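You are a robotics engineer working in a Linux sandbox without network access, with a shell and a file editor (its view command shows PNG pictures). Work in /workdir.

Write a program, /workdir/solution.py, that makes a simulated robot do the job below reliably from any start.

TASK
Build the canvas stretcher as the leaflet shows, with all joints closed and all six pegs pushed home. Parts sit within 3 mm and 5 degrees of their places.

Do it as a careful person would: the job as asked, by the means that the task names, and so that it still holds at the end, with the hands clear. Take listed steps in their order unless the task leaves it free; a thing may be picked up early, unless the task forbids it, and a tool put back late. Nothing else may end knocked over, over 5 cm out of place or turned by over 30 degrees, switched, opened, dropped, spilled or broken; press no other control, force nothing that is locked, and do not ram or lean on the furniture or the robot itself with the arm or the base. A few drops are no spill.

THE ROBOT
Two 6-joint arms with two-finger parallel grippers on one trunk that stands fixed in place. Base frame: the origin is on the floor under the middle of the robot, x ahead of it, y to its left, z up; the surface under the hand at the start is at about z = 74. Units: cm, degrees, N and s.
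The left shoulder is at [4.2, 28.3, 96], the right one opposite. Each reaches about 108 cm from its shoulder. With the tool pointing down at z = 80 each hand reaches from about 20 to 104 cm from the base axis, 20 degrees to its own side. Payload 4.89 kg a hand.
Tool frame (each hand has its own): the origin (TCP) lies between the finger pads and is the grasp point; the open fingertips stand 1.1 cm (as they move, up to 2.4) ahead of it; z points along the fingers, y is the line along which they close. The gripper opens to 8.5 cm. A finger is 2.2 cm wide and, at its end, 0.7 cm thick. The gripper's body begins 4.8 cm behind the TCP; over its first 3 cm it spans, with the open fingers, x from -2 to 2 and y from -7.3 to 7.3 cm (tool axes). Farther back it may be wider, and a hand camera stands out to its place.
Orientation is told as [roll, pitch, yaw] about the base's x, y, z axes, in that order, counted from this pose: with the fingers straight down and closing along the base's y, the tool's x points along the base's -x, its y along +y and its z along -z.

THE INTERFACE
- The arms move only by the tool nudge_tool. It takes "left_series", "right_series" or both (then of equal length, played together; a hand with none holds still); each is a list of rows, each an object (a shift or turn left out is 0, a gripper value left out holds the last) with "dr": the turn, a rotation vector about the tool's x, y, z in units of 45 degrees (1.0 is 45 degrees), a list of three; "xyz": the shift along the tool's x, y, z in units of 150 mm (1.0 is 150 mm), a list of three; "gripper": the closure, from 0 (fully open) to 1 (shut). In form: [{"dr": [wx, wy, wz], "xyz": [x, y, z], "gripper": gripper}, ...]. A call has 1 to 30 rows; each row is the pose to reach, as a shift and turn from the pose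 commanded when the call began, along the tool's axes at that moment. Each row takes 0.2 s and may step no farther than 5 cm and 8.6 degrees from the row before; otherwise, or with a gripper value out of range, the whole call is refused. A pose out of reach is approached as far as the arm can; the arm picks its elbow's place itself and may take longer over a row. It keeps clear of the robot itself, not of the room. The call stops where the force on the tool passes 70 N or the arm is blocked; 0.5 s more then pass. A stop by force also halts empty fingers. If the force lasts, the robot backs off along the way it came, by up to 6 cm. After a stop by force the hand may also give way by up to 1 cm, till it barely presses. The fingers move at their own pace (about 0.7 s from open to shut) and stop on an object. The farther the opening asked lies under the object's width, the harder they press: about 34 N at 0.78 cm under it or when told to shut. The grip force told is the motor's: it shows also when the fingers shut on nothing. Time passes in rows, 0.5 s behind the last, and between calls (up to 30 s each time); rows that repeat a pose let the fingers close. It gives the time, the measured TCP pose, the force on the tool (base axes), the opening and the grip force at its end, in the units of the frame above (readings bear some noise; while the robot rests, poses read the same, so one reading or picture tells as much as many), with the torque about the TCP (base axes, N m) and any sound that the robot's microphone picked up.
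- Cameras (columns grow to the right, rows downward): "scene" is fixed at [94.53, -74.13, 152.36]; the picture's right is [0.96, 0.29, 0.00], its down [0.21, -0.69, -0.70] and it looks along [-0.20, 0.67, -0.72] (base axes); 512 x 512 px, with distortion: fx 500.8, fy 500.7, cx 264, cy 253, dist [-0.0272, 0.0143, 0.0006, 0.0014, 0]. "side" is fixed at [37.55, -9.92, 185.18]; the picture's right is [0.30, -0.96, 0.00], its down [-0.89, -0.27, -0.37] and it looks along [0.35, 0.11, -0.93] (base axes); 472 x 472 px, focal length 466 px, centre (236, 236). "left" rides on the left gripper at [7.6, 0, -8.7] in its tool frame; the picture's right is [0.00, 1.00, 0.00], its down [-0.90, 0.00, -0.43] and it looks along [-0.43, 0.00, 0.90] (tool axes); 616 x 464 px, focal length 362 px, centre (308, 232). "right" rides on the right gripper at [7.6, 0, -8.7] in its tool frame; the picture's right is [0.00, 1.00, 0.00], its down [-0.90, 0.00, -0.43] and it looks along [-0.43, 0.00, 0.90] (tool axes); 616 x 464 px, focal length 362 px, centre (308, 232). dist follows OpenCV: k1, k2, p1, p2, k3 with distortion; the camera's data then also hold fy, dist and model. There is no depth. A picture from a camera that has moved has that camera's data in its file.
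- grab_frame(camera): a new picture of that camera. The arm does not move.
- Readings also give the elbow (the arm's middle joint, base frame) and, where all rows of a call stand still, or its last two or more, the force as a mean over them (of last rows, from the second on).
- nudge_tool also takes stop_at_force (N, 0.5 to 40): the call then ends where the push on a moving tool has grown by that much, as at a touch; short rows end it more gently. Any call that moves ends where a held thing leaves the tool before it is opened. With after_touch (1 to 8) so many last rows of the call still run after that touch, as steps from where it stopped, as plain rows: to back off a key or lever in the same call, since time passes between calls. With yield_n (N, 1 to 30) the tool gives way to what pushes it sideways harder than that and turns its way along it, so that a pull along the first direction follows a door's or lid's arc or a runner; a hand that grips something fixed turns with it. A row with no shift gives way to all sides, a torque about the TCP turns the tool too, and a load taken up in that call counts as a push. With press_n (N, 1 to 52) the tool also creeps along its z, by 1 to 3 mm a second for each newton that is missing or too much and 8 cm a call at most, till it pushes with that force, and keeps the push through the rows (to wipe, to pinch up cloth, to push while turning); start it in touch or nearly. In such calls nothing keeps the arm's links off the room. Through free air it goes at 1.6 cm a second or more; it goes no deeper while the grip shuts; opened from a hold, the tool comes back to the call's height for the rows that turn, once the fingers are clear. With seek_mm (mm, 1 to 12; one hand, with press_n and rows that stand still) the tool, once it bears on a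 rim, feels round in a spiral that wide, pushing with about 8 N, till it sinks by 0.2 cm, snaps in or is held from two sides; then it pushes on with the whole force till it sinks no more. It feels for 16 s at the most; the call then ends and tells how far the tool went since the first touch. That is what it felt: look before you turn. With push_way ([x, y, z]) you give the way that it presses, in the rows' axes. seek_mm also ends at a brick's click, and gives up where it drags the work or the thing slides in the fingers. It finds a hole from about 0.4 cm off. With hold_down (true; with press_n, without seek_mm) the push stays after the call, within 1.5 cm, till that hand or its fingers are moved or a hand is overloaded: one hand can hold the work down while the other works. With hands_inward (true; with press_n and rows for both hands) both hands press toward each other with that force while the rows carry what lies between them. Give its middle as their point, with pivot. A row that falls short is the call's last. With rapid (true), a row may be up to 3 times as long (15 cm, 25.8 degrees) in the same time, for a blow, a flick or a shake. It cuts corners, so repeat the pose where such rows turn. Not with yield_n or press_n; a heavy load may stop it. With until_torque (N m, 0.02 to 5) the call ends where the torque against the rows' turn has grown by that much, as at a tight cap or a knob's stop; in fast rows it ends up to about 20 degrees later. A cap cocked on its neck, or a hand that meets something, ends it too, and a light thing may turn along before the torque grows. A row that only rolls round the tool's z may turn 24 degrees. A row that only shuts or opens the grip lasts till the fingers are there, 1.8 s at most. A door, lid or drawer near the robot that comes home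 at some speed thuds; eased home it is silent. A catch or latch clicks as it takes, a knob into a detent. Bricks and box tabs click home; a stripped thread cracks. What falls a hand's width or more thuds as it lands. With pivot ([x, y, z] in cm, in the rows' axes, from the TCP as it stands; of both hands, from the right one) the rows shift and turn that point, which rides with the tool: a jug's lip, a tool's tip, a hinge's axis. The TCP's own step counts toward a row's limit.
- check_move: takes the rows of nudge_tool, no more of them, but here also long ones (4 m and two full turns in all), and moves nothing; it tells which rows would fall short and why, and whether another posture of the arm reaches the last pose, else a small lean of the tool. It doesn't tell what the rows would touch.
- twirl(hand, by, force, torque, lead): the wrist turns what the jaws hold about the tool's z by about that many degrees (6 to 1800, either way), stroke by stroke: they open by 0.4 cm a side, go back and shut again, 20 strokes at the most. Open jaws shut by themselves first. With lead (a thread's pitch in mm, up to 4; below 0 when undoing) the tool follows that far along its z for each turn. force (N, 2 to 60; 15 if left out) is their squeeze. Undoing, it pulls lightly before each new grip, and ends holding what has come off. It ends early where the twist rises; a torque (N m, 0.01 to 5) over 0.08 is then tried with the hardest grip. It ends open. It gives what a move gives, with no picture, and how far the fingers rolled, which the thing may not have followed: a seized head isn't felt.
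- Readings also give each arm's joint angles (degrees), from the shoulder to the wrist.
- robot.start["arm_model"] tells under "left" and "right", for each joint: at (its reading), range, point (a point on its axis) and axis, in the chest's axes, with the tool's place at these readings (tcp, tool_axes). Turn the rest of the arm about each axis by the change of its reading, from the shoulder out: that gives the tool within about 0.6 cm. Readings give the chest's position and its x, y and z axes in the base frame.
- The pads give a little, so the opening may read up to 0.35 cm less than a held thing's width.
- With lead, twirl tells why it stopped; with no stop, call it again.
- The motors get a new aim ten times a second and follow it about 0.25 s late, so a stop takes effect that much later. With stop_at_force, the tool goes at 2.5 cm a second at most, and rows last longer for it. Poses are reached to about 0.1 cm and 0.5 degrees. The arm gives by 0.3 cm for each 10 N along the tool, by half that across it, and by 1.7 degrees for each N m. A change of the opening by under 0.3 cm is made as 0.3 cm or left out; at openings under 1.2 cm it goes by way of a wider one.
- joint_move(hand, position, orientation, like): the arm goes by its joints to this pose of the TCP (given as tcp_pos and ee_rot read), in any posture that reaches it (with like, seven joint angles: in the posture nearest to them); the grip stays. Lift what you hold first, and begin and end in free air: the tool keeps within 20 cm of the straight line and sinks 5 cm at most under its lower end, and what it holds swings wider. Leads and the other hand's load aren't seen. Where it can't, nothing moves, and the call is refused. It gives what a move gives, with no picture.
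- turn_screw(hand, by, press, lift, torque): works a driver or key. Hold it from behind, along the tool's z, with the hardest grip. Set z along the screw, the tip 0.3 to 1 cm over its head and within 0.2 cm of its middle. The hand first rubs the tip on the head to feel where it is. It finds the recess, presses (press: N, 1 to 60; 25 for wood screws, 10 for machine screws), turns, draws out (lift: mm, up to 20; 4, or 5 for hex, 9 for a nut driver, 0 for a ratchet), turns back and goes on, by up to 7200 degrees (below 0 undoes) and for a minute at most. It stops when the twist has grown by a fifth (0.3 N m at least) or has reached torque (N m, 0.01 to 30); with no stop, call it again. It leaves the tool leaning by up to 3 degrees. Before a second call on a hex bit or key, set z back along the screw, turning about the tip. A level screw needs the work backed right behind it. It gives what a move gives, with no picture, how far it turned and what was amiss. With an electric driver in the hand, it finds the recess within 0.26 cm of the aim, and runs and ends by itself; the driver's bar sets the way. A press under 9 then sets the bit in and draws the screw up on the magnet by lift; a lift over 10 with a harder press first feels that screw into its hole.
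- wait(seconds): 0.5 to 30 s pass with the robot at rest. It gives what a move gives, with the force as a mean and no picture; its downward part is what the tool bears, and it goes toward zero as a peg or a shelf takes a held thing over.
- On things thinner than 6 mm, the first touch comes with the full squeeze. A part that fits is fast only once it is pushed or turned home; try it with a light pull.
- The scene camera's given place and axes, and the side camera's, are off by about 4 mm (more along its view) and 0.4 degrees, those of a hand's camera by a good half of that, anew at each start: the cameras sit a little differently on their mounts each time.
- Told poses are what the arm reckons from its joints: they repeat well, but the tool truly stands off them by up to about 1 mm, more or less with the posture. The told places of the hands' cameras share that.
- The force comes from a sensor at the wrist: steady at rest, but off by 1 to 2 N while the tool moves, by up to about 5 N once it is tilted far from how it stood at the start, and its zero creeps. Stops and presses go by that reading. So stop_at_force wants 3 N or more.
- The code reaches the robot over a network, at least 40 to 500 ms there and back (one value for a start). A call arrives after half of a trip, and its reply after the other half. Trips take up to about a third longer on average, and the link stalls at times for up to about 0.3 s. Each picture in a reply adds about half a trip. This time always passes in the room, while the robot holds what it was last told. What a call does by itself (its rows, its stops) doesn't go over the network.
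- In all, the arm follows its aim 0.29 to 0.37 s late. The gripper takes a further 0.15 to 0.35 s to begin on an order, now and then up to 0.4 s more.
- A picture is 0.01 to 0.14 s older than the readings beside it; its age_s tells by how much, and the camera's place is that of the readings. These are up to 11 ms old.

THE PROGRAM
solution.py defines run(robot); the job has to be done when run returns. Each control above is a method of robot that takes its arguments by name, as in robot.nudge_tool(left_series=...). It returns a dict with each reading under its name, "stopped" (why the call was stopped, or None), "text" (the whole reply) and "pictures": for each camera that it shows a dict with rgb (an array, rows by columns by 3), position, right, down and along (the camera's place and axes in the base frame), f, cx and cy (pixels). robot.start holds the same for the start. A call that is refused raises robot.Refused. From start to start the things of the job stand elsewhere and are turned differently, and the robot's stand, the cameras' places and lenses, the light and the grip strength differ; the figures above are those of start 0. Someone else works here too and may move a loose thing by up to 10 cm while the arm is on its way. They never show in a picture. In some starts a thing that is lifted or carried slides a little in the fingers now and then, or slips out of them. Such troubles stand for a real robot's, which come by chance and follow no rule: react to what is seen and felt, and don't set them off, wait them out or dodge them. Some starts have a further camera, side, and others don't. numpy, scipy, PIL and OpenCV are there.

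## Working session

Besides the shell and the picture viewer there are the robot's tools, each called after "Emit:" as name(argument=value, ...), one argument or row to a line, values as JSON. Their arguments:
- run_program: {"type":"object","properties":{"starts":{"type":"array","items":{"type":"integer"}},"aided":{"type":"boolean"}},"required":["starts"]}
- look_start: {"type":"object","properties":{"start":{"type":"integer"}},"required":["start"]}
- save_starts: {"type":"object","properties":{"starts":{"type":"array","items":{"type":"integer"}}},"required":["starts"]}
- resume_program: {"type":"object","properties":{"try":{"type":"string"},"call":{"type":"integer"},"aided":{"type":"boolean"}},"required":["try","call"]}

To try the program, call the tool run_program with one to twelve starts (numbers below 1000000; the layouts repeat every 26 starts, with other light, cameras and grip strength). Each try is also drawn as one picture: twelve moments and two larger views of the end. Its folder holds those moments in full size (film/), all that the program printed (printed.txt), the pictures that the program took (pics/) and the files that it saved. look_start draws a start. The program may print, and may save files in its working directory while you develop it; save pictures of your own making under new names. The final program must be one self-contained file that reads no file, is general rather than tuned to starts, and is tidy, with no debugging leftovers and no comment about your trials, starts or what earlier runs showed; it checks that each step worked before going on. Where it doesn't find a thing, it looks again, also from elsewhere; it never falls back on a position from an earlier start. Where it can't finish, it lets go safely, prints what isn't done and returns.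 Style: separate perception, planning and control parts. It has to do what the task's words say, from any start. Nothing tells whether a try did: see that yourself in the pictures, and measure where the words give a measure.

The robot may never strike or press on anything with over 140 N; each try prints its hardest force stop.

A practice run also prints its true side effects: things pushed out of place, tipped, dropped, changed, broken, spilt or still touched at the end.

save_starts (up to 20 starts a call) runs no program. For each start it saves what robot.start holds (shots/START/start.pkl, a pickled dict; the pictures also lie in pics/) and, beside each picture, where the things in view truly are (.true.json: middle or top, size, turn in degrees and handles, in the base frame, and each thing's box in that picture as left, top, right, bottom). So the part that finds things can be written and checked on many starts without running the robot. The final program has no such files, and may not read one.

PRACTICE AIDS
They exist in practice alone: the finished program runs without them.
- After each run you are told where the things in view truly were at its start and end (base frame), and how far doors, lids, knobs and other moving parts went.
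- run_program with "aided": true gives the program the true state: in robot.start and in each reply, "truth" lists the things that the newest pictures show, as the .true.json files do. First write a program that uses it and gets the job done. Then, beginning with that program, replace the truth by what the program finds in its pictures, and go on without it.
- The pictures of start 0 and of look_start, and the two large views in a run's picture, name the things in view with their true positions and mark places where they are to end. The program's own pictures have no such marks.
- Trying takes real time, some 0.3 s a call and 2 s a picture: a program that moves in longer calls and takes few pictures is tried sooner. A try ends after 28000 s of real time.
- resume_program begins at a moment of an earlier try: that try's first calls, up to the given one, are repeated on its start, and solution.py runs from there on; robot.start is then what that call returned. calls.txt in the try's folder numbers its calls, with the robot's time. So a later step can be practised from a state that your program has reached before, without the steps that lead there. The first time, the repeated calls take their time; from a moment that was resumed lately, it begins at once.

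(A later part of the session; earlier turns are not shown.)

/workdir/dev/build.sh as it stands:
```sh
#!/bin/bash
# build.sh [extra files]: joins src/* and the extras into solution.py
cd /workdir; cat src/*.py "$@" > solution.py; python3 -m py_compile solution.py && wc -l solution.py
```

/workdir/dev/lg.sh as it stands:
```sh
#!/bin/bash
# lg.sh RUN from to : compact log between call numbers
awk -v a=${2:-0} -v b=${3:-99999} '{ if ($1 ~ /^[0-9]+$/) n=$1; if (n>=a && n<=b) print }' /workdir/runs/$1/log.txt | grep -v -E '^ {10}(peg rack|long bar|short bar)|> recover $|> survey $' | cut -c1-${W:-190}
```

```bash
cd /workdir; W=180 dev/lg.sh 046_start5012 50 310 | grep -v '^ *\[' | grep -E 'FAKE|holes|Looking|park|bring|PROP|join_short|inspect'; dev/build.sh; python -m pyflakes solution.py 2>/dev/null; awk 'length>120' solution.py; diff /tmp/final_candidate.py solution.py; md5sum solution.py
```

```text
  58   PROPPED #27 [79.02 -22.36 75.80 yaw 90.63] (np.float64(0.881578947368421), 335) [79.03 -22.34 76.77 yaw 90.66 p -6.3 r 0.0] (np.float64(1.0), 440) err [0.03 0.06 0.07] tilt 
  61   < inspect #28 right short bar [92.15 -21.31 75.80 yaw 90.74] err [-0.05 -0.01  0.  ] tilt 0
  61 > park short bar[79.03 -22.34 76.77 yaw 90.66 p -6.3 r 0.0]
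  65   < inspect #30 right short bar [79.01 -22.36 76.75 yaw 90.67 p -6.2 r 0.7] err [0.01 0.04 0.05] tilt 6
  65   === FAKE SHIFT 0
  73   holes #31 short bar [0.7] at [-12.5   8.1] err [-0.07  0.05  0.  ] tilt 6
  82 > bring short bar[72.98 8.51 75.80 yaw 135.30]
  85   < inspect #32 right short bar [72.97 8.54 75.80 yaw 135.28] err [-0.03  0.04  0.  ] tilt 0
  85   === FAKE SHIFT 4.0
  94   holes #33 short bar [0.07] at [-12.5   8.1] err [-2.86  2.84  0.06] tilt 0
  94 Looking again: a short bar does not lie in the hand as planned
 121   < inspect #44 right short bar [92.17 -21.28 75.80 yaw 90.78] err [-0.03  0.02  0.  ] tilt 0
 121 > bring short bar[72.95 8.54 75.80 yaw 135.16]
 123   < inspect #45 right short bar [72.99 8.56 75.80 yaw 135.17] err [-0.01  0.06  0.  ] tilt 0
 123   === FAKE SHIFT 0
 131   holes #46 short bar [0.7] at [  8.1 -12.5] err [-0.02  0.05 -0.01] tilt 0
 136 > join_short 0
 155 < join_short #51 A [0.06 1.66 75.80 yaw 0.02] rack [78.97 -37.96 76.60 yaw 0.05] gaps {0: -0.006, 1: 0.205}
 155 > bring short bar[78.79 38.71 75.80 yaw 88.98]
 158   < inspect #52 left short bar [78.77 38.73 75.80 yaw 88.93] err [ 0.07  0.03 -0.  ] tilt 0
 158   === FAKE SHIFT -3.0
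 163   holes #53 short bar [0.04] at [  8.1 -12.5] err [ 0.01 -3.    0.02] tilt 0
 163 Looking again: a short bar does not lie in the hand as planned
 189   < inspect #64 right short bar [92.20 -21.31 75.80 yaw 90.77] err [ 0.   -0.01  0.  ] tilt 0
 191   < inspect #65 right short bar [78.92 -21.49 75.80 yaw 90.39] err [0.02 0.01 0.  ] tilt 0
 191 > bring short bar[78.84 38.71 75.80 yaw 88.81]
 194   < inspect #66 left short bar [78.78 38.72 75.80 yaw 88.93] err [ 0.08  0.02 -0.  ] tilt 0
 204   holes #67 short bar [0.7] at [  8.1 -12.5] err [0.07 0.03 0.08] tilt 0
 212 > bring short bar[67.01 4.52 75.80 yaw 90.20]
 216   < inspect #68 right short bar [66.96 4.57 75.80 yaw 90.14] err [0.06 0.07 0.  ] tilt 0
 225   holes #69 short bar [0.7] at [  8.1 -12.5] err [0.02 0.02 0.06] tilt 0
 230 > join_short -1
 250 < join_short #74 A [-0.00 1.68 75.80 yaw 0.09] rack [79.02 -37.96 76.60 yaw -0.00] gaps {-1: 0.005, 1: 0.148, 0: -0.005} tips [0.02, -0.14, -0.24]
 250 > bring long bar[78.99 12.39 75.80 yaw 135.32]
 252   < inspect #75 right long bar [79.02 12.39 75.80 yaw 135.22] err [ 0.02 -0.01  0.  ] tilt 0
 252   === FAKE SHIFT 4.5
 261   holes #76 long bar [0.12] at [16.8  3.5 -9.8] err [-3.15  3.11 -0.01] tilt 0
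 261 Looking again: a long bar does not lie in the hand as planned
 289   < inspect #87 right short bar [78.94 -21.44 75.80 yaw 90.35] err [0.04 0.06 0.  ] tilt 0
 291   < inspect #88 right short bar [92.13 -21.24 75.80 yaw 90.75] err [-0.07  0.06  0.  ] tilt 0
 293   < inspect #89 right short bar [65.71 -21.50 75.80 yaw 90.01] err [ 0.01 -0.    0.  ] tilt 0
 293 > bring long bar[78.97 12.41 75.80 yaw 135.24]
 295   < inspect #90 right long bar [78.98 12.38 75.80 yaw 135.19] err [-0.02 -0.02 -0.  ] tilt 0
 302   holes #91 long bar [0.7] at [16.8  3.5 -9.8] err [-0.04 -0.01  0.  ] tilt 0
2462 solution.py
204a205,220
> def body_points(shape):
>     return np.r_[shape.corners, shape.edges[::2, 0]]
> 
> 
> def room(points, things, enough=3.0):
>     """The least distance from the points to the things, counted up to `enough`."""
>     if len(points):
>         columns = np.ascontiguousarray(points.T)
>         low, high = columns.min(1), columns.max(1)
>         for thing in things:
>             least, most = thing.bounds
>             if (least - high).max() < enough and (low - most).max() < enough:
>                 enough = min(enough, thing.distance(points).min())
>     return enough
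> 
> 
488a505
> PROPPED = np.array([1.0, 1.0, 1.0, 0.01, 5.0, 5.0])
640,641c657,658
< def dark_spots(view):
<     """How much darker each pixel is than the wood round it."""
---
> def dark_spots(view, size=13):
>     """How much darker each pixel is than the wood round it, for spots up to a size in pixels."""
643c660,670
<     return np.clip(cv2.morphologyEx(light, cv2.MORPH_BLACKHAT, np.ones((13, 13), np.uint8)), 0, 0.7)
---
>     return np.clip(cv2.morphologyEx(light, cv2.MORPH_BLACKHAT, np.ones((size, size), np.uint8)), 0, 0.7)
> 
> 
> def hole_contrasts(view, bar):
>     """How dark it is in a close view at each of a bar's holes that the camera should look into."""
>     steep = unit(view.pose[:3, 3] - bar.holes) @ bar.pose[:3, 2] > 0.5
>     contrasts = []
>     for hole in bar.holes[steep & view.unhidden(bar.holes, [bar])]:
>         dark = cv2.blur(dark_spots(view, int(1.3 * view.focal[0] / view.depth(hole))), (7, 7))
>         contrasts.append(view.sample(dark, view.project(hole + circle(0.3, 0.0, 12))).max())
>     return contrasts
701a729,736
> def fit_propped_bar(flat, views, others):
>     """A better fit than a flat one, if there is any, with one end of the bar resting on another."""
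>     fit = fit_thing(flat[0], views, others, PROPPED, FINE)
>     lowest = carry(fit[0].pose, fit[0].shape.corners)[:, 2].min()
>     propped = slope(fit[0].pose[:3, 2]) > 2.5 and abs(lowest - BOARD_Z) < 0.5
>     return fit if propped and fit[1] > flat[1] + 0.05 and fit[2] > flat[2] else flat
> 
> 
922,923c957,962
<         flat = self.fit_flat(bar, views, COARSE) if self.is_joined(bar) else (None, 0.0, 0)
<         return flat if flat[1] > 0.45 else fit_loose_bar(bar, views, self.things(bar), self.board)
---
>         """Fits a bar, joined or loose. One that reaches into another's outline may be lying on it."""
>         others = self.things(bar)
>         fit = self.fit_flat(bar, views, COARSE) if self.is_joined(bar) else (None, 0.0, 0)
>         fit = fit if fit[1] > 0.45 else fit_loose_bar(bar, views, others, self.board)
>         overlaps = room(carry(fit[0].pose, body_points(bar.shape)), self.solids(bar)) < -0.2
>         return fit_propped_bar(fit, views, others) if overlaps and is_flat(fit[0]) else fit
1158,1173d1196
< def body_points(shape):
<     return np.r_[shape.corners, shape.edges[::2, 0]]
< 
< 
< def room(points, things, enough=3.0):
<     """The least distance from the points to the things, counted up to `enough`."""
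<     if len(points):
<         columns = np.ascontiguousarray(points.T)
<         low, high = columns.min(1), columns.max(1)
<         for thing in things:
<             least, most = thing.bounds
<             if (least - high).max() < enough and (low - most).max() < enough:
<                 enough = min(enough, thing.distance(points).min())
<     return enough
< 
< 
1194a1218,1224
> def carrying_grasps(bar):
>     """Grasps for lifting a bar, best where the hand's camera has a hole in view to check the hold by."""
>     for grasp in bar_grasps(bar, (0, -2.2, 2.2, -3.5, 3.5, -4.8, 4.8, -6, 6)):
>         ahead = carry(grasp.held, bar.shape.holes[:, :3])[:, 0]
>         yield grasp._replace(cost=grasp.cost + 3.0 * np.all((ahead < -0.5) | (ahead > 8.2)))
> 
> 
1769a1800,1803
>         for bar in scene.bars:
>             # From high above, a tenon that lies on a long bar looks much like one that is in it.
>             if bar.shape is SHORT and scene.is_joined(bar) and bar not in scene.shut_in():
>                 self.inspect(self.builder, bar, heading(scene.site[:3, 1]))
1914,1916c1948,1960
<         if transfer is not None:
<             self.set_down(transfer.goal)
<         return transfer is not None
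---
>         if transfer is None:
>             return False
>         if thing.shape is not PEG:
>             self.check_hold()
>         self.set_down(transfer.goal)
>         return True
> 
>     def check_hold(self):
>         """Makes sure by its holes that a gripped bar lies in the hand as planned, and not farther along."""
>         arm, bar, _, _ = self.load
>         contrasts = hole_contrasts(arm.view(), Thing(bar.shape, arm.pose @ self.held))
>         if min(contrasts, default=1.0) < 0.3 - 0.1 * self.planner.variety:
>             raise Trouble(f"a {bar.shape.name} does not lie in the hand as planned")
1959d2002
< ANYWHERE = (0, -1.5, 1.5, -3, 3, -4.5, 4.5, -6, 6)
2068c2111
<             options = (self.planner.transfer(arm, bar, bar_grasps(bar, ANYWHERE), free) for arm in arms)
---
>             options = (self.planner.transfer(arm, bar, carrying_grasps(bar), free) for arm in arms)
2b8c41c8e8db6003f3a2b0875013f89d  solution.py
```

```bash
cd /workdir; cp solution.py /tmp/final_candidate2.py; cp solution.py dev/final_candidate2.py.txt
```

```text
(no output)
```

Emit:
run_program(
  starts=[5018,5019,5020,5021,5022,5023,5024,5025,5026],
)

```text
start 5018: the program ran to its end; ended at 1187 s after 660 calls; force stops 0; side effects: none; picture: runs/047_start5018/film.png
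truly, at the start (base frame, cm): long stretcher bar middle [91.5, -13.0, 75.8], turned -177.0 degrees; short stretcher bar middle [65.7, 26.9, 75.8], turned -91.0 degrees; short stretcher bar middle [75.7, 31.1, 75.8], turned 100.0 degrees; short stretcher bar middle [87.4, 37.8, 75.8], turned 65.0 degrees; stretcher peg middle [69.7, -9.9, 76.3], turned -97.0 degrees; stretcher peg middle [86.6, -28.0, 76.3], turned 125.0 degrees; stretcher peg middle [81.7, -31.9, 76.3], turned -161.0 degrees; stretcher peg middle [92.7, -39.4, 76.3], turned -17.0 degrees; stretcher peg middle [64.1, -18.9, 76.3], turned -145.0 degrees; stretcher peg middle [86.9, -43.7, 76.3], turned 158.0 degrees; long stretcher bar middle [80.4, -10.1, 75.8], turned -179.0 degrees; stretcher work board middle [79.0, -1.0, 75.3], turned -90.0 degrees
truly, at the end (base frame, cm): long stretcher bar middle [79.1, -31.8, 75.8], turned -90.0 degrees; short stretcher bar middle [92.3, -21.5, 75.8], turned -90.0 degrees; short stretcher bar middle [79.0, -21.5, 75.8], turned 90.0 degrees; short stretcher bar middle [65.7, -21.5, 75.8], turned -90.0 degrees; stretcher peg middle [65.8, -31.8, 76.5], turned -133.0 degrees; stretcher peg middle [79.1, -31.8, 76.5], turned 120.0 degrees; stretcher peg middle [92.4, -31.8, 76.5], turned -152.0 degrees; stretcher peg middle [79.0, -11.1, 76.5], turned -5.0 degrees; stretcher peg middle [65.7, -11.2, 76.5], turned -123.0 degrees; stretcher peg middle [92.3, -11.2, 76.5], turned 151.0 degrees; long stretcher bar middle [79.0, -11.1, 75.8], turned 90.0 degrees
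The stretcher is built: all joints are closed and all six pegs are home.

start 5019: the program ran to its end; ended at 1412 s after 705 calls; force stops 0; side effects: none; picture: runs/047_start5019/film.png
truly, at the start (base frame, cm): long stretcher bar middle [79.0, -25.0, 75.8], turned -90.0 degrees; short stretcher bar middle [66.1, 31.4, 75.8], turned -80.0 degrees; short stretcher bar middle [81.1, 36.0, 75.8], turned -92.0 degrees; short stretcher bar middle [93.7, 31.5, 75.8], turned -88.0 degrees; stretcher peg middle [64.4, -18.5, 76.3], turned 163.0 degrees; stretcher peg middle [63.2, -38.5, 76.3], turned 129.0 degrees; stretcher peg middle [68.0, -34.4, 76.3], turned 81.0 degrees; stretcher peg middle [66.6, -41.3, 76.3], turned 88.0 degrees; stretcher peg middle [75.5, -28.8, 76.3], turned 99.0 degrees; stretcher peg middle [86.7, -31.2, 76.3], turned 21.0 degrees; long stretcher bar middle [71.6, -3.5, 75.8], turned 8.0 degrees; stretcher work board middle [79.0, -1.0, 75.3], turned -90.0 degrees
truly, at the end (base frame, cm): long stretcher bar middle [79.2, -31.8, 75.8], turned -90.0 degrees; short stretcher bar middle [79.1, -21.5, 75.8], turned -90.0 degrees; short stretcher bar middle [65.8, -21.5, 75.8], turned -90.0 degrees; short stretcher bar middle [92.4, -21.4, 75.8], turned 90.0 degrees; stretcher peg middle [92.5, -31.8, 76.5], turned 163.0 degrees; stretcher peg middle [92.4, -11.1, 76.5], turned 154.0 degrees; stretcher peg middle [79.2, -31.8, 76.5], turned 90.0 degrees; stretcher peg middle [65.7, -11.3, 76.5], turned 120.0 degrees; stretcher peg middle [65.9, -31.8, 76.5], turned 61.0 degrees; stretcher peg middle [79.1, -11.2, 76.5], turned 42.0 degrees; long stretcher bar middle [79.1, -11.2, 75.8], turned -90.0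 degrees
Looking again: the right hand lost what it held
The stretcher is built: all joints are closed and all six pegs are home.

start 5020: the program ran to its end; ended at 1932 s after 895 calls; force stops 0; side effects: none; picture: runs/047_start5020/film.png
truly, at the start (base frame, cm): long stretcher bar middle [79.0, -25.0, 75.8], turned -90.0 degrees; short stretcher bar middle [86.7, 33.8, 75.8], turned 88.0 degrees; short stretcher bar middle [79.0, 29.0, 75.8], turned -90.0 degrees; short stretcher bar middle [94.3, 32.7, 75.8], turned 87.0 degrees; stretcher peg middle [91.9, -40.2, 76.3], turned 2.0 degrees; stretcher peg middle [66.4, -35.7, 76.3], turned 93.0 degrees; stretcher peg middle [89.0, -14.0, 76.3], turned 30.0 degrees; stretcher peg middle [88.5, -44.1, 76.3], turned 30.0 degrees; stretcher peg middle [93.3, -43.0, 76.3], turned -98.0 degrees; stretcher peg middle [77.3, -31.5, 76.3], turned -106.0 degrees; long stretcher bar middle [79.4, -2.6, 75.8], turned 15.0 degrees; stretcher work board middle [79.0, -1.0, 75.3], turned -90.0 degrees
truly, at the end (base frame, cm): long stretcher bar middle [78.9, -31.7, 75.8], turned -90.0 degrees; short stretcher bar middle [78.9, -21.4, 75.8], turned 90.0 degrees; short stretcher bar middle [92.2, -21.4, 75.8], turned -90.0 degrees; short stretcher bar middle [65.6, -21.4, 75.8], turned 90.0 degrees; stretcher peg middle [92.2, -11.0, 76.5], turned 59.0 degrees; stretcher peg middle [79.0, -11.0, 76.5], turned 150.0 degrees; stretcher peg middle [78.9, -31.7, 76.5], turned 11.0 degrees; stretcher peg middle [92.2, -31.6, 76.5], turned 47.0 degrees; stretcher peg middle [65.6, -11.1, 76.5], turned -61.0 degrees; stretcher peg middle [65.6, -31.7, 76.5], turned -152.0 degrees; long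 stretcher bar middle [79.0, -11.0, 75.8], turned 90.0 degrees
Looking again: the right hand lost what it held
Looking again: the right hand lost what it held
Looking again: the right hand lost what it held
Looking again: the left hand lost what it held
The stretcher is built: all joints are closed and all six pegs are home.

start 5021: the program ran to its end; ended at 1525 s after 783 calls; force stops 0; side effects: none; picture: runs/047_start5021/film.png
truly, at the start (base frame, cm): long stretcher bar middle [78.4, -7.7, 75.8], turned 54.0 degrees; short stretcher bar middle [69.0, 29.0, 75.8], turned -90.0 degrees; short stretcher bar middle [79.0, 29.0, 75.8], turned -90.0 degrees; short stretcher bar middle [86.8, 33.0, 75.8], turned 98.0 degrees; stretcher peg middle [80.0, -44.2, 76.3], turned 90.0 degrees; stretcher peg middle [63.7, -33.8, 76.3], turned -133.0 degrees; stretcher peg middle [93.2, -21.6, 76.3], turned 133.0 degrees; stretcher peg middle [92.1, -29.7, 76.3], turned -178.0 degrees; stretcher peg middle [69.8, -34.5, 76.3], turned 58.0 degrees; stretcher peg middle [82.8, -22.2, 76.3], turned -95.0 degrees; long stretcher bar middle [79.0, 10.0, 75.8], turned -90.0 degrees; stretcher work board middle [79.0, -1.0, 75.3], turned -90.0 degrees
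truly, at the end (base frame, cm): long stretcher bar middle [79.1, -31.8, 75.8], turned 90.0 degrees; short stretcher bar middle [79.1, -21.5, 75.8], turned -90.0 degrees; short stretcher bar middle [92.4, -21.5, 75.8], turned -90.0 degrees; short stretcher bar middle [65.8, -21.5, 75.8], turned 90.0 degrees; stretcher peg middle [92.4, -11.2, 76.5], turned 135.0 degrees; stretcher peg middle [65.8, -11.2, 76.5], turned -120.0 degrees; stretcher peg middle [79.1, -11.2, 76.5], turned 135.0 degrees; stretcher peg middle [92.4, -31.8, 76.5], turned -157.0 degrees; stretcher peg middle [79.0, -31.8, 76.5], turned 61.0 degrees; stretcher peg middle [65.7, -31.8, 76.5], turned -118.0 degrees; long stretcher bar middle [79.1, -11.2, 75.8], turned -90.0 degrees
Looking again: the grip on a short bar failed
Looking again: the second long bar did not go onto the tenons
The stretcher is built: all joints are closed and all six pegs are home.

start 5022: the program ran to its end; ended at 1407 s after 740 calls; force stops 0; side effects: none; picture: runs/047_start5022/film.png
truly, at the start (base frame, cm): long stretcher bar middle [84.0, -25.0, 75.8], turned -90.0 degrees; short stretcher bar middle [68.8, 21.5, 75.8], turned -91.0 degrees; short stretcher bar middle [78.6, 30.0, 75.8], turned -88.0 degrees; short stretcher bar middle [97.5, 32.4, 75.8], turned -122.0 degrees; stretcher peg middle [95.9, -31.4, 76.3], turned -97.0 degrees; stretcher peg middle [94.3, -51.3, 74.7], turned -90.0 degrees; stretcher peg middle [74.9, -41.0, 76.3], turned 151.0 degrees; stretcher peg middle [70.9, -9.9, 76.3], turned 82.0 degrees; stretcher peg middle [87.5, -48.9, 74.7], turned 29.0 degrees; stretcher peg middle [86.2, -29.1, 76.3], turned 154.0 degrees; long stretcher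 bar middle [82.2, -2.4, 75.8], turned 29.0 degrees; stretcher work board middle [84.0, -1.0, 75.3], turned -90.0 degrees
truly, at the end (base frame, cm): long stretcher bar middle [84.1, -31.8, 75.8], turned -90.0 degrees; short stretcher bar middle [97.5, -21.5, 75.8], turned -90.0 degrees; short stretcher bar middle [84.2, -21.5, 75.8], turned -90.0 degrees; short stretcher bar middle [70.9, -21.4, 75.8], turned -90.0 degrees; stretcher peg middle [97.4, -31.8, 76.5], turned -109.0 degrees; stretcher peg middle [97.6, -11.3, 76.5], turned -31.0 degrees; stretcher peg middle [84.2, -11.2, 76.5], turned 180.0 degrees; stretcher peg middle [70.9, -31.7, 76.5], turned 70.0 degrees; stretcher peg middle [70.9, -11.1, 76.5], turned -60.0 degrees; stretcher peg middle [84.1, -31.8, 76.5], turned 134.0 degrees; long stretcher bar middle [84.2, -11.2, 75.8], turned 90.0 degrees
The stretcher is built: all joints are closed and all six pegs are home.

start 5023: the program ran to its end; ended at 1495 s after 730 calls; force stops 0; side effects: none; picture: runs/047_start5023/film.png
truly, at the start (base frame, cm): long stretcher bar middle [79.0, -30.0, 75.8], turned -90.0 degrees; short stretcher bar middle [69.0, 24.0, 75.8], turned -90.0 degrees; short stretcher bar middle [78.1, 21.7, 75.8], turned -69.0 degrees; short stretcher bar middle [94.2, 34.4, 75.8], turned -64.0 degrees; stretcher peg middle [67.9, -25.1, 76.3], turned -89.0 degrees; stretcher peg middle [95.6, -36.4, 75.4], turned -16.0 degrees; stretcher peg middle [92.8, -11.5, 76.3], turned 15.0 degrees; stretcher peg middle [91.1, -26.2, 76.3], turned -162.0 degrees; stretcher peg middle [81.2, -51.0, 75.4], turned -33.0 degrees; stretcher peg middle [69.5, -46.2, 76.3], turned 117.0 degrees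; long stretcher bar middle [73.4, -7.8, 75.8], turned 110.0 degrees; stretcher work board middle [79.0, -6.0, 75.3], turned -90.0 degrees
truly, at the end (base frame, cm): long stretcher bar middle [79.1, -36.8, 75.8], turned -90.0 degrees; short stretcher bar middle [79.1, -26.5, 75.8], turned -90.0 degrees; short stretcher bar middle [92.4, -26.5, 75.8], turned -90.0 degrees; short stretcher bar middle [65.8, -26.5, 75.8], turned -90.0 degrees; stretcher peg middle [65.8, -16.2, 76.5], turned -51.0 degrees; stretcher peg middle [79.1, -36.8, 76.5], turned -30.0 degrees; stretcher peg middle [79.2, -16.2, 76.5], turned 30.0 degrees; stretcher peg middle [92.4, -36.8, 76.5], turned 175.0 degrees; stretcher peg middle [92.4, -16.2, 76.5], turned -15.0 degrees; stretcher peg middle [65.8, -36.8, 76.5], turned 133.0 degrees; long stretcher bar middle [79.1, -16.2, 75.8], turned 90.0 degrees
Looking again: the right hand lost what it held
The stretcher is built: all joints are closed and all six pegs are home.

start 5024: the program ran to its end; ended at 1356 s after 721 calls; force stops 0; side effects: none; picture: runs/047_start5024/film.png
truly, at the start (base frame, cm): long stretcher bar middle [86.7, -17.1, 75.8], turned -1.0 degrees; short stretcher bar middle [71.9, 29.5, 75.8], turned 83.0 degrees; short stretcher bar middle [80.1, 34.7, 75.8], turned 90.0 degrees; short stretcher bar middle [94.7, 23.1, 75.8], turned -90.0 degrees; stretcher peg middle [92.7, -37.7, 76.3], turned -160.0 degrees; stretcher peg middle [79.5, -6.6, 76.3], turned 144.0 degrees; stretcher peg middle [72.7, -15.3, 76.3], turned 104.0 degrees; stretcher peg middle [67.7, -18.7, 76.3], turned -12.0 degrees; stretcher peg middle [80.0, -10.7, 76.3], turned 113.0 degrees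; stretcher peg middle [72.2, -28.1, 76.3], turned -96.0 degrees; long stretcher bar middle [73.9, 8.9, 75.8], turned -103.0 degrees; stretcher work board middle [79.0, -1.0, 75.3], turned -90.0 degrees
truly, at the end (base frame, cm): long stretcher bar middle [79.0, -31.8, 75.8], turned 90.0 degrees; short stretcher bar middle [79.0, -21.4, 75.8], turned 90.0 degrees; short stretcher bar middle [65.7, -21.4, 75.8], turned 90.0 degrees; short stretcher bar middle [92.3, -21.4, 75.8], turned -90.0 degrees; stretcher peg middle [92.2, -11.1, 76.5], turned -150.0 degrees; stretcher peg middle [92.3, -31.7, 76.5], turned 111.0 degrees; stretcher peg middle [65.8, -31.8, 76.5], turned 90.0 degrees; stretcher peg middle [65.6, -11.1, 76.5], turned -10.0 degrees; stretcher peg middle [79.0, -31.8, 76.5], turned 108.0 degrees; stretcher peg middle [78.9, -11.1, 76.5], turned -76.0 degrees; long stretcher bar middle [78.9, -11.1, 75.8], turned -90.0 degrees
The stretcher is built: all joints are closed and all six pegs are home.

start 5025: the program ran to its end; ended at 1383 s after 765 calls; force stops 0; side effects: none; picture: runs/047_start5025/film.png
truly, at the start (base frame, cm): long stretcher bar middle [79.0, -30.0, 75.8], turned -90.0 degrees; short stretcher bar middle [64.4, 20.8, 75.8], turned -102.0 degrees; short stretcher bar middle [79.9, 27.7, 75.8], turned -90.0 degrees; short stretcher bar middle [90.1, 31.4, 75.8], turned 65.0 degrees; stretcher peg middle [90.9, -33.7, 76.3], turned 79.0 degrees; stretcher peg middle [77.6, -13.4, 76.3], turned -71.0 degrees; stretcher peg middle [81.1, -15.8, 76.3], turned -150.0 degrees; stretcher peg middle [93.2, -49.3, 76.3], turned -121.0 degrees; stretcher peg middle [64.0, -24.6, 76.3], turned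 -60.0 degrees; stretcher peg middle [73.1, -19.5, 76.3], turned -129.0 degrees; long stretcher bar middle [74.3, 2.7, 75.8], turned 78.0 degrees; stretcher work board middle [79.0, -6.0, 75.3], turned -90.0 degrees
truly, at the end (base frame, cm): long stretcher bar middle [79.1, -36.8, 75.8], turned -90.0 degrees; short stretcher bar middle [92.3, -26.5, 75.8], turned -90.0 degrees; short stretcher bar middle [79.0, -26.5, 75.8], turned -90.0 degrees; short stretcher bar middle [65.7, -26.5, 75.8], turned 90.0 degrees; stretcher peg middle [79.1, -36.8, 76.5], turned -5.0 degrees; stretcher peg middle [92.4, -36.9, 76.5], turned -62.0 degrees; stretcher peg middle [65.7, -36.8, 76.5], turned -154.0 degrees; stretcher peg middle [79.1, -16.2, 76.5], turned -90.0 degrees; stretcher peg middle [92.4, -16.2, 76.5], turned -59.0 degrees; stretcher peg middle [65.8, -16.1, 76.5], turned -135.0 degrees; long stretcher bar middle [79.1, -16.2, 75.8], turned 90.0 degrees
Looking again: the right hand lost what it held
Looking again: the right hand lost what it held
Looking again: a short bar is not seen where it should be
The stretcher is built: all joints are closed and all six pegs are home.

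start 5026: the program ran to its end; ended at 1275 s after 681 calls; force stops 0; side effects: none; picture: runs/047_start5026/film.png
truly, at the start (base frame, cm): long stretcher bar middle [73.2, -12.8, 75.8], turned 50.0 degrees; short stretcher bar middle [67.2, 27.0, 75.8], turned -119.0 degrees; short stretcher bar middle [79.0, 29.0, 75.8], turned -90.0 degrees; short stretcher bar middle [88.5, 37.9, 75.8], turned -99.0 degrees; stretcher peg middle [91.8, -31.6, 76.3], turned 38.0 degrees; stretcher peg middle [92.4, -10.0, 76.3], turned 124.0 degrees; stretcher peg middle [94.8, -14.2, 76.3], turned -64.0 degrees; stretcher peg middle [63.9, -29.9, 76.3], turned -15.0 degrees; stretcher peg middle [95.9, -26.7, 75.4], turned -73.0 degrees; stretcher peg middle [77.3, -28.9, 76.3], turned 126.0 degrees; long stretcher bar middle [79.0, 10.0, 75.8], turned -90.0 degrees; stretcher work board middle [79.0, -1.0, 75.3], turned -90.0 degrees
truly, at the end (base frame, cm): long stretcher bar middle [79.0, -31.8, 75.8], turned 90.0 degrees; short stretcher bar middle [79.0, -21.5, 75.8], turned -90.0 degrees; short stretcher bar middle [92.3, -21.5, 75.8], turned -90.0 degrees; short stretcher bar middle [65.7, -21.4, 75.8], turned 90.0 degrees; stretcher peg middle [92.3, -31.8, 76.5], turned 48.0 degrees; stretcher peg middle [65.7, -31.7, 76.5], turned 104.0 degrees; stretcher peg middle [79.0, -11.2, 76.5], turned -66.0 degrees; stretcher peg middle [92.3, -11.2, 76.5], turned -13.0 degrees; stretcher peg middle [65.7, -11.1, 76.5], turned -56.0 degrees; stretcher peg middle [79.0, -31.8, 76.5], turned 119.0 degrees; long stretcher bar middle [79.0, -11.1, 75.8], turned -90.0 degrees
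The stretcher is built: all joints are closed and all six pegs are home.
```

Emit:
run_program(
  starts=[5027,5028,5029,5030,5031,5032,5033,5034,5035],
)

```text
start 5027: the program ran to its end; ended at 1533 s after 751 calls; force stops 0; side effects: none; picture: runs/048_start5027/film.png
truly, at the start (base frame, cm): long stretcher bar middle [73.5, -7.9, 75.8], turned 69.0 degrees; short stretcher bar middle [62.1, 30.0, 75.5], turned -90.0 degrees; short stretcher bar middle [77.9, 32.1, 75.8], turned -82.0 degrees; short stretcher bar middle [92.7, 35.6, 75.8], turned 47.0 degrees; stretcher peg middle [70.0, -30.6, 76.3], turned 45.0 degrees; stretcher peg middle [89.5, -35.4, 76.3], turned -47.0 degrees; stretcher peg middle [74.3, -30.4, 76.3], turned 114.0 degrees; stretcher peg middle [90.1, -44.1, 76.3], turned -147.0 degrees; stretcher peg middle [93.6, -40.1, 76.3], turned -51.0 degrees; stretcher peg middle [66.7, -19.2, 76.3], turned 159.0 degrees; long stretcher bar middle [79.0, 10.0, 75.8], turned -90.0 degrees; stretcher work board middle [79.0, -1.0, 75.3], turned -90.0 degrees
truly, at the end (base frame, cm): long stretcher bar middle [79.0, -31.8, 75.8], turned 90.0 degrees; short stretcher bar middle [78.9, -21.5, 75.8], turned -90.0 degrees; short stretcher bar middle [92.2, -21.5, 75.8], turned -90.0 degrees; short stretcher bar middle [65.6, -21.5, 75.8], turned -90.0 degrees; stretcher peg middle [65.7, -31.8, 76.5], turned 76.0 degrees; stretcher peg middle [78.9, -31.8, 76.5], turned -48.0 degrees; stretcher peg middle [92.2, -11.2, 76.5], turned 137.0 degrees; stretcher peg middle [65.6, -11.1, 76.5], turned -114.0 degrees; stretcher peg middle [92.2, -31.8, 76.5], turned -59.0 degrees; stretcher peg middle [78.9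, -11.2, 76.5], turned 172.0 degrees; long stretcher bar middle [78.9, -11.2, 75.8], turned -90.0 degrees
Looking again: a short bar is in the way and cannot be moved
Looking again: a short bar is in the way and cannot be moved
The stretcher is built: all joints are closed and all six pegs are home.

start 5028: the program ran to its end; ended at 1372 s after 718 calls; force stops 0; side effects: none; picture: runs/048_start5028/film.png
truly, at the start (base frame, cm): long stretcher bar middle [38.7, -68.9, 75.8], turned -152.0 degrees; short stretcher bar middle [78.7, -20.3, 75.8], turned -147.0 degrees; short stretcher bar middle [79.9, -31.8, 75.8], turned -135.0 degrees; short stretcher bar middle [88.8, -35.7, 75.8], turned -139.0 degrees; stretcher peg middle [45.7, -61.2, 76.3], turned 80.0 degrees; stretcher peg middle [41.0, -59.0, 76.3], turned -107.0 degrees; stretcher peg middle [21.5, -70.8, 76.3], turned -111.0 degrees; stretcher peg middle [39.3, -52.9, 76.3], turned -70.0 degrees; stretcher peg middle [28.8, -70.5, 76.3], turned -135.0 degrees; stretcher peg middle [44.3, -53.7, 76.3], turned 177.0 degrees; long stretcher bar middle [61.5, -48.8, 75.8], turned -111.0 degrees
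truly, at the end (base frame, cm): long stretcher bar middle [36.8, -74.7, 75.8], turned -135.0 degrees; short stretcher bar middle [34.7, -58.0, 75.8], turned -135.0 degrees; short stretcher bar middle [53.5, -76.8, 75.8], turned -135.0 degrees; short stretcher bar middle [44.1, -67.4, 75.8], turned -135.0 degrees; stretcher peg middle [46.2, -84.1, 76.5], turned 70.0 degrees; stretcher peg middle [27.4, -65.3, 76.5], turned -133.0 degrees; stretcher peg middle [60.7, -69.6, 76.5], turned -58.0 degrees; stretcher peg middle [51.3, -60.1, 76.5], turned -46.0 degrees; stretcher peg middle [42.0, -50.7, 76.5], turned -92.0 degrees; stretcher peg middle [36.8, -74.7, 76.5], turned 124.0 degrees; long stretcher bar middle [51.4, -60.1, 75.8], turned -135.0 degrees
The stretcher is built: all joints are closed and all six pegs are home.

start 5029: the program ran to its end; ended at 1544 s after 732 calls; force stops 0; side effects: none; picture: runs/048_start5029/film.png
truly, at the start (base frame, cm): long stretcher bar middle [79.0, -25.0, 75.8], turned -90.0 degrees; short stretcher bar middle [70.5, -0.1, 75.8], turned 18.0 degrees; short stretcher bar middle [81.0, 32.1, 75.8], turned 102.0 degrees; short stretcher bar middle [89.0, 29.0, 75.8], turned -90.0 degrees; stretcher peg middle [87.2, -28.7, 76.3], turned 173.0 degrees; stretcher peg middle [66.5, -39.1, 76.3], turned -168.0 degrees; stretcher peg middle [94.3, -20.1, 76.3], turned 163.0 degrees; stretcher peg middle [73.5, -18.1, 76.3], turned 89.0 degrees; stretcher peg middle [73.7, -29.6, 76.3], turned -11.0 degrees; stretcher peg middle [84.8, -19.1, 76.3], turned 150.0 degrees; long stretcher bar middle [79.0, 10.0, 75.8], turned -90.0 degrees; stretcher work board middle [79.0, -1.0, 75.3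], turned -90.0 degrees
truly, at the end (base frame, cm): long stretcher bar middle [79.0, -31.8, 75.8], turned -90.0 degrees; short stretcher bar middle [92.2, -21.5, 75.8], turned -90.0 degrees; short stretcher bar middle [65.6, -21.5, 75.8], turned 90.0 degrees; short stretcher bar middle [78.9, -21.5, 75.8], turned -90.0 degrees; stretcher peg middle [79.0, -31.8, 76.5], turned 166.0 degrees; stretcher peg middle [92.2, -11.1, 76.5], turned -142.0 degrees; stretcher peg middle [65.6, -11.2, 76.5], turned -180.0 degrees; stretcher peg middle [92.3, -31.8, 76.5], turned 75.0 degrees; stretcher peg middle [78.9, -11.2, 76.5], turned 4.0 degrees; stretcher peg middle [65.7, -31.8, 76.5], turned 135.0 degrees; long stretcher bar middle [78.9, -11.2, 75.8], turned -90.0 degrees
The stretcher is built: all joints are closed and all six pegs are home.

start 5030: the program ran to its end; ended at 1481 s after 745 calls; force stops 0; side effects: none; picture: runs/048_start5030/film.png
truly, at the start (base frame, cm): long stretcher bar middle [94.4, -35.5, 75.8], turned 94.0 degrees; short stretcher bar middle [69.7, -0.1, 75.8], turned 83.0 degrees; short stretcher bar middle [87.3, 8.7, 75.8], turned -91.0 degrees; short stretcher bar middle [94.4, 33.7, 75.8], turned -131.0 degrees; stretcher peg middle [73.9, -35.3, 76.3], turned -46.0 degrees; stretcher peg middle [93.5, -40.5, 76.3], turned -76.0 degrees; stretcher peg middle [67.2, -26.2, 75.4], turned 24.0 degrees; stretcher peg middle [81.2, -57.6, 74.7], turned -174.0 degrees; stretcher peg middle [70.1, -36.6, 76.3], turned 115.0 degrees; stretcher peg middle [69.7, -49.1, 76.3], turned 79.0 degrees; long stretcher bar middle [85.0, -23.1, 75.8], turned -114.0 degrees
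truly, at the end (base frame, cm): long stretcher bar middle [84.1, -36.8, 75.8], turned 90.0 degrees; short stretcher bar middle [84.1, -26.5, 75.8], turned 90.0 degrees; short stretcher bar middle [97.4, -26.5, 75.8], turned -90.0 degrees; short stretcher bar middle [70.8, -26.5, 75.8], turned -90.0 degrees; stretcher peg middle [84.1, -16.2, 76.5], turned -29.0 degrees; stretcher peg middle [70.8, -36.8, 76.5], turned -74.0 degrees; stretcher peg middle [84.1, -36.8, 76.5], turned 3.0 degrees; stretcher peg middle [97.4, -36.8, 76.5], turned 105.0 degrees; stretcher peg middle [70.8, -16.2, 76.5], turned 140.0 degrees; stretcher peg middle [97.4, -16.3, 76.5], turned 96.0 degrees; long stretcher bar middle [84.1, -16.2, 75.8], turned 90.0 degrees
Looking again: the right hand lost what it held
Looking again: the right hand lost what it held
The stretcher is built: all joints are closed and all six pegs are home.

start 5031: the program ran to its end; ended at 1887 s after 993 calls; force stops 0; side effects: none; picture: runs/048_start5031/film.png
truly, at the start (base frame, cm): long stretcher bar middle [85.9, -16.1, 75.8], turned 9.0 degrees; short stretcher bar middle [66.3, 32.5, 75.8], turned 100.0 degrees; short stretcher bar middle [79.3, 30.3, 75.8], turned -85.0 degrees; short stretcher bar middle [94.0, 29.0, 75.8], turned -55.0 degrees; stretcher peg middle [67.3, -40.8, 76.3], turned -143.0 degrees; stretcher peg middle [74.4, -26.1, 76.3], turned -110.0 degrees; stretcher peg middle [79.3, -21.3, 76.3], turned -69.0 degrees; stretcher peg middle [65.6, -14.1, 76.3], turned -67.0 degrees; stretcher peg middle [80.1, -34.5, 76.3], turned -10.0 degrees; stretcher peg middle [68.5, -17.1, 76.3], turned 144.0 degrees; long stretcher bar middle [79.0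, 5.0, 75.8], turned -90.0 degrees; stretcher work board middle [79.0, -6.0, 75.3], turned -90.0 degrees
truly, at the end (base frame, cm): long stretcher bar middle [79.5, -37.1, 75.8], turned 90.0 degrees; short stretcher bar middle [66.2, -26.8, 75.8], turned 90.0 degrees; short stretcher bar middle [79.5, -26.8, 75.8], turned -90.0 degrees; short stretcher bar middle [92.8, -26.8, 75.8], turned -90.0 degrees; stretcher peg middle [79.6, -16.5, 76.5], turned -120.0 degrees; stretcher peg middle [79.5, -37.0, 76.5], turned -120.0 degrees; stretcher peg middle [66.3, -37.1, 76.5], turned -89.0 degrees; stretcher peg middle [92.9, -16.5, 76.5], turned 0.0 degrees; stretcher peg middle [92.8, -37.0, 76.5], turned 0.0 degrees; stretcher peg middle [66.2, -16.4, 76.5], turned -30.0 degrees; long stretcher bar middle [79.6, -16.4, 75.8], turned -90.0 degrees
Looking again: things are not where they were
Looking again: things are not where they were
Looking again: things are not where they were
The stretcher is built: all joints are closed and all six pegs are home.

start 5032: the program ran to its end; ended at 1191 s after 668 calls; force stops 0; side effects: none; picture: runs/048_start5032/film.png
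truly, at the start (base frame, cm): long stretcher bar middle [65.7, -37.3, 75.8], turned -179.0 degrees; short stretcher bar middle [61.9, 26.3, 75.5], turned -90.0 degrees; short stretcher bar middle [79.0, 29.0, 75.8], turned -90.0 degrees; short stretcher bar middle [86.4, 30.3, 75.8], turned 98.0 degrees; stretcher peg middle [93.9, -17.2, 76.3], turned 55.0 degrees; stretcher peg middle [87.2, -10.2, 76.3], turned -167.0 degrees; stretcher peg middle [73.2, -29.5, 76.3], turned 54.0 degrees; stretcher peg middle [91.5, -37.5, 76.3], turned -65.0 degrees; stretcher peg middle [80.5, -19.7, 76.3], turned -109.0 degrees; stretcher peg middle [83.6, -44.0, 76.3], turned -177.0 degrees; long stretcher bar middle [81.0, 6.4, 75.8], turned -117.0 degrees; stretcher work board middle [79.0, -1.0, 75.3], turned -90.0 degrees
truly, at the end (base frame, cm): long stretcher bar middle [79.5, -31.8, 75.8], turned 90.0 degrees; short stretcher bar middle [79.4, -21.5, 75.8], turned -90.0 degrees; short stretcher bar middle [92.7, -21.5, 75.8], turned -90.0 degrees; short stretcher bar middle [66.1, -21.5, 75.8], turned 90.0 degrees; stretcher peg middle [66.1, -11.2, 76.5], turned 60.0 degrees; stretcher peg middle [79.5, -31.8, 76.5], turned -165.0 degrees; stretcher peg middle [66.1, -31.8, 76.5], turned 46.0 degrees; stretcher peg middle [79.5, -11.2, 76.5], turned -54.0 degrees; stretcher peg middle [92.8, -31.7, 76.5], turned -125.0 degrees; stretcher peg middle [92.8, -11.1, 76.5], turned -137.0 degrees; long stretcher bar middle [79.5, -11.1, 75.8], turned -90.0 degrees
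The stretcher is built: all joints are closed and all six pegs are home.

start 5033: the program ran to its end; ended at 2347 s after 1089 calls; force stops 0; side effects: none; picture: runs/048_start5033/film.png
truly, at the start (base frame, cm): long stretcher bar middle [89.6, -42.1, 75.8], turned -3.0 degrees; short stretcher bar middle [70.6, 30.3, 75.8], turned -117.0 degrees; short stretcher bar middle [82.2, 27.4, 75.8], turned -95.0 degrees; short stretcher bar middle [89.0, 24.0, 75.8], turned -90.0 degrees; stretcher peg middle [68.5, -26.0, 76.3], turned 146.0 degrees; stretcher peg middle [64.5, -25.3, 76.3], turned 39.0 degrees; stretcher peg middle [79.0, -16.7, 76.3], turned -36.0 degrees; stretcher peg middle [73.4, -51.3, 74.7], turned 131.0 degrees; stretcher peg middle [69.7, -20.7, 76.3], turned 140.0 degrees; stretcher peg middle [64.0, -36.2, 76.3], turned 95.0 degrees; long stretcher bar middle [71.5, -3.5, 75.8], turned -3.0 degrees; stretcher work board middle [79.0, -6.0, 75.3], turned -90.0 degrees
truly, at the end (base frame, cm): long stretcher bar middle [78.5, -37.2, 75.8], turned 90.0 degrees; short stretcher bar middle [65.1, -27.0, 75.8], turned -89.0 degrees; short stretcher bar middle [78.4, -26.9, 75.8], turned -89.0 degrees; short stretcher bar middle [91.7, -26.8, 75.8], turned 91.0 degrees; stretcher peg middle [91.8, -37.1, 76.5], turned 120.0 degrees; stretcher peg middle [78.5, -37.2, 76.5], turned 30.0 degrees; stretcher peg middle [65.0, -16.6, 76.5], turned -29.0 degrees; stretcher peg middle [78.2, -16.6, 76.5], turned -59.0 degrees; stretcher peg middle [65.2, -37.2, 76.5], turned 60.0 degrees; stretcher peg middle [91.6, -16.5, 76.5], turned -115.0 degrees; long stretcher bar middle [78.3, -16.5, 75.8], turned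 -90.0 degrees
Looking again: the fingers met something on their way to a long bar
Looking again: a peg rack is not seen where it should be
Looking again: a peg still stands 0.9 cm proud
The stretcher is built: all joints are closed and all six pegs are home.

start 5034: the program ran to its end; ended at 1335 s after 638 calls; force stops 0; side effects: none; picture: runs/048_start5034/film.png
truly, at the start (base frame, cm): long stretcher bar middle [79.0, -25.0, 75.8], turned -90.0 degrees; short stretcher bar middle [69.0, 29.0, 75.8], turned -90.0 degrees; short stretcher bar middle [78.3, 35.2, 75.8], turned 95.0 degrees; short stretcher bar middle [86.9, 26.3, 75.8], turned 104.0 degrees; stretcher peg middle [64.0, -40.4, 76.3], turned 167.0 degrees; stretcher peg middle [64.3, -43.8, 76.3], turned 34.0 degrees; stretcher peg middle [91.3, -8.5, 76.3], turned 64.0 degrees; stretcher peg middle [65.3, -34.9, 76.3], turned 27.0 degrees; stretcher peg middle [78.4, -14.9, 76.3], turned 86.0 degrees; stretcher peg middle [92.4, -43.4, 76.3], turned -139.0 degrees; long stretcher bar middle [78.3, 3.0, 75.8], turned 116.0 degrees; stretcher work board middle [79.0, -1.0, 75.3], turned -90.0 degrees
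truly, at the end (base frame, cm): long stretcher bar middle [79.3, -31.8, 75.8], turned -90.0 degrees; short stretcher bar middle [79.2, -21.5, 75.8], turned -90.0 degrees; short stretcher bar middle [65.9, -21.5, 75.8], turned 90.0 degrees; short stretcher bar middle [92.5, -21.4, 75.8], turned 90.0 degrees; stretcher peg middle [92.5, -11.1, 76.5], turned -177.0 degrees; stretcher peg middle [65.8, -11.2, 76.5], turned 69.0 degrees; stretcher peg middle [65.9, -31.8, 76.5], turned 31.0 degrees; stretcher peg middle [79.1, -11.1, 76.5], turned 45.0 degrees; stretcher peg middle [79.2, -31.8, 76.5], turned 64.0 degrees; stretcher peg middle [92.5, -31.8, 76.5], turned -127.0 degrees; long stretcher bar middle [79.2, -11.1, 75.8], turned 90.0 degrees
The stretcher is built: all joints are closed and all six pegs are home.

start 5035: the program ran to its end; ended at 1441 s after 769 calls; force stops 0; side effects: none; picture: runs/048_start5035/film.png
truly, at the start (base frame, cm): long stretcher bar middle [79.2, -2.5, 75.8], turned 67.0 degrees; short stretcher bar middle [73.1, 31.1, 75.8], turned -89.0 degrees; short stretcher bar middle [80.9, 30.2, 75.8], turned 86.0 degrees; short stretcher bar middle [93.1, 36.6, 75.8], turned -104.0 degrees; stretcher peg middle [79.2, -15.6, 76.3], turned 55.0 degrees; stretcher peg middle [72.1, -21.4, 76.3], turned 80.0 degrees; stretcher peg middle [62.1, -12.5, 75.4], turned 82.0 degrees; stretcher peg middle [85.8, -17.2, 76.3], turned 29.0 degrees; stretcher peg middle [94.8, -37.4, 76.3], turned 6.0 degrees; stretcher peg middle [91.7, -26.1, 76.3], turned -60.0 degrees; long stretcher bar middle [79.0, 10.0, 75.8], turned -90.0 degrees; stretcher work board middle [79.0, -1.0, 75.3], turned -90.0 degrees
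truly, at the end (base frame, cm): long stretcher bar middle [79.2, -31.8, 75.8], turned 90.0 degrees; short stretcher bar middle [79.2, -21.5, 75.8], turned -90.0 degrees; short stretcher bar middle [92.5, -21.5, 75.8], turned 90.0 degrees; short stretcher bar middle [65.9, -21.5, 75.8], turned 90.0 degrees; stretcher peg middle [79.2, -11.2, 76.5], turned 50.0 degrees; stretcher peg middle [79.2, -31.8, 76.5], turned 60.0 degrees; stretcher peg middle [92.5, -11.2, 76.5], turned 77.0 degrees; stretcher peg middle [65.9, -11.2, 76.5], turned 17.0 degrees; stretcher peg middle [92.5, -31.8, 76.5], turned 14.0 degrees; stretcher peg middle [65.9, -31.8, 76.5], turned -78.0 degrees; long stretcher bar middle [79.2, -11.2, 75.8], turned -90.0 degrees
Looking again: the right hand lost what it held
Looking again: the right hand lost what it held
The stretcher is built: all joints are closed and all six pegs are home.
```

View /workdir/runs/048_start5033/film.png

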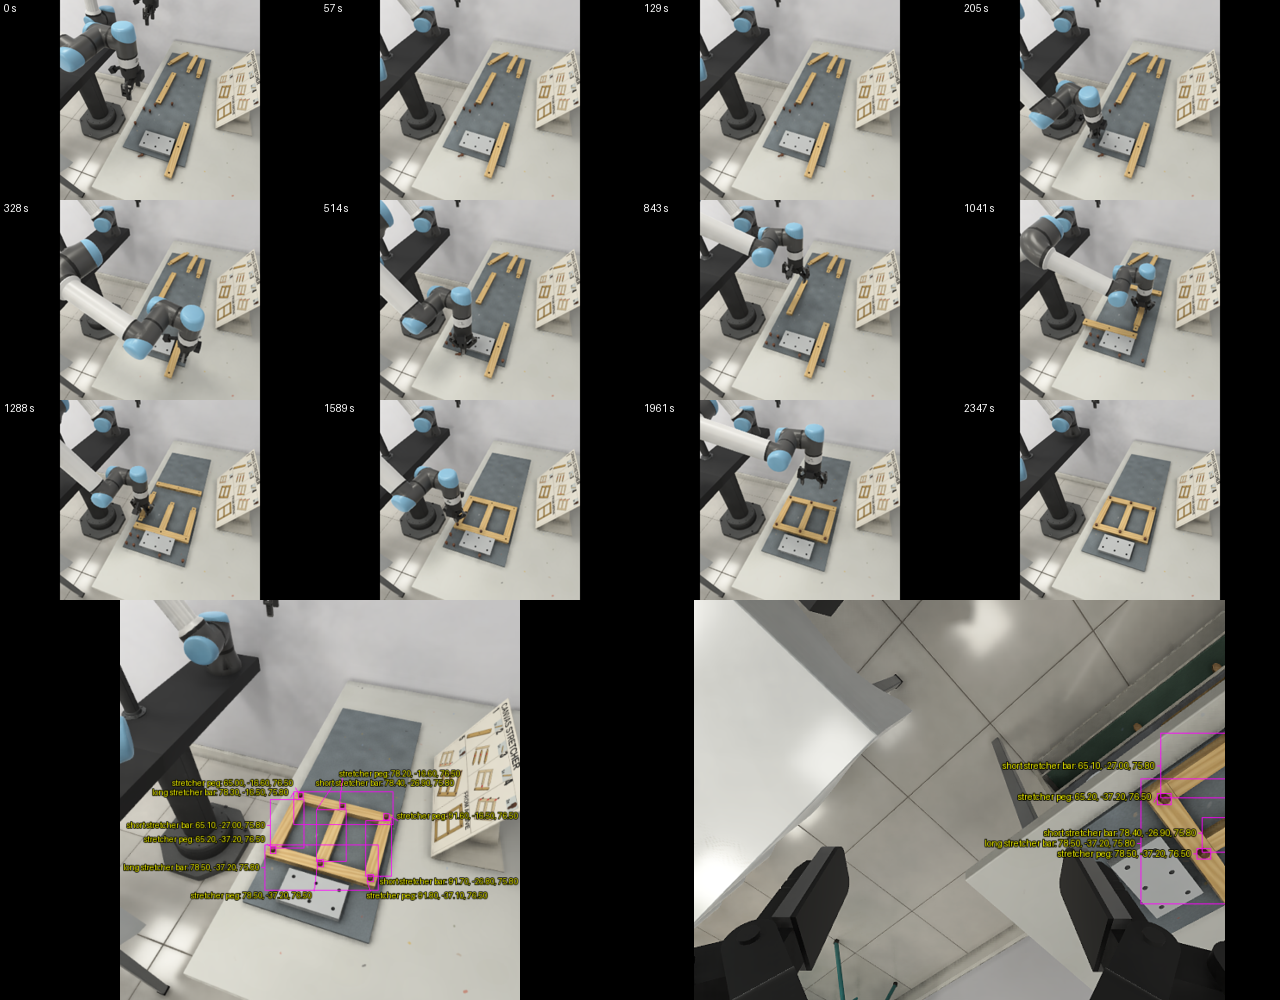

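```bash
cd /workdir; dev/build.sh dev/trace.py
```

```text
2559 solution.py
```

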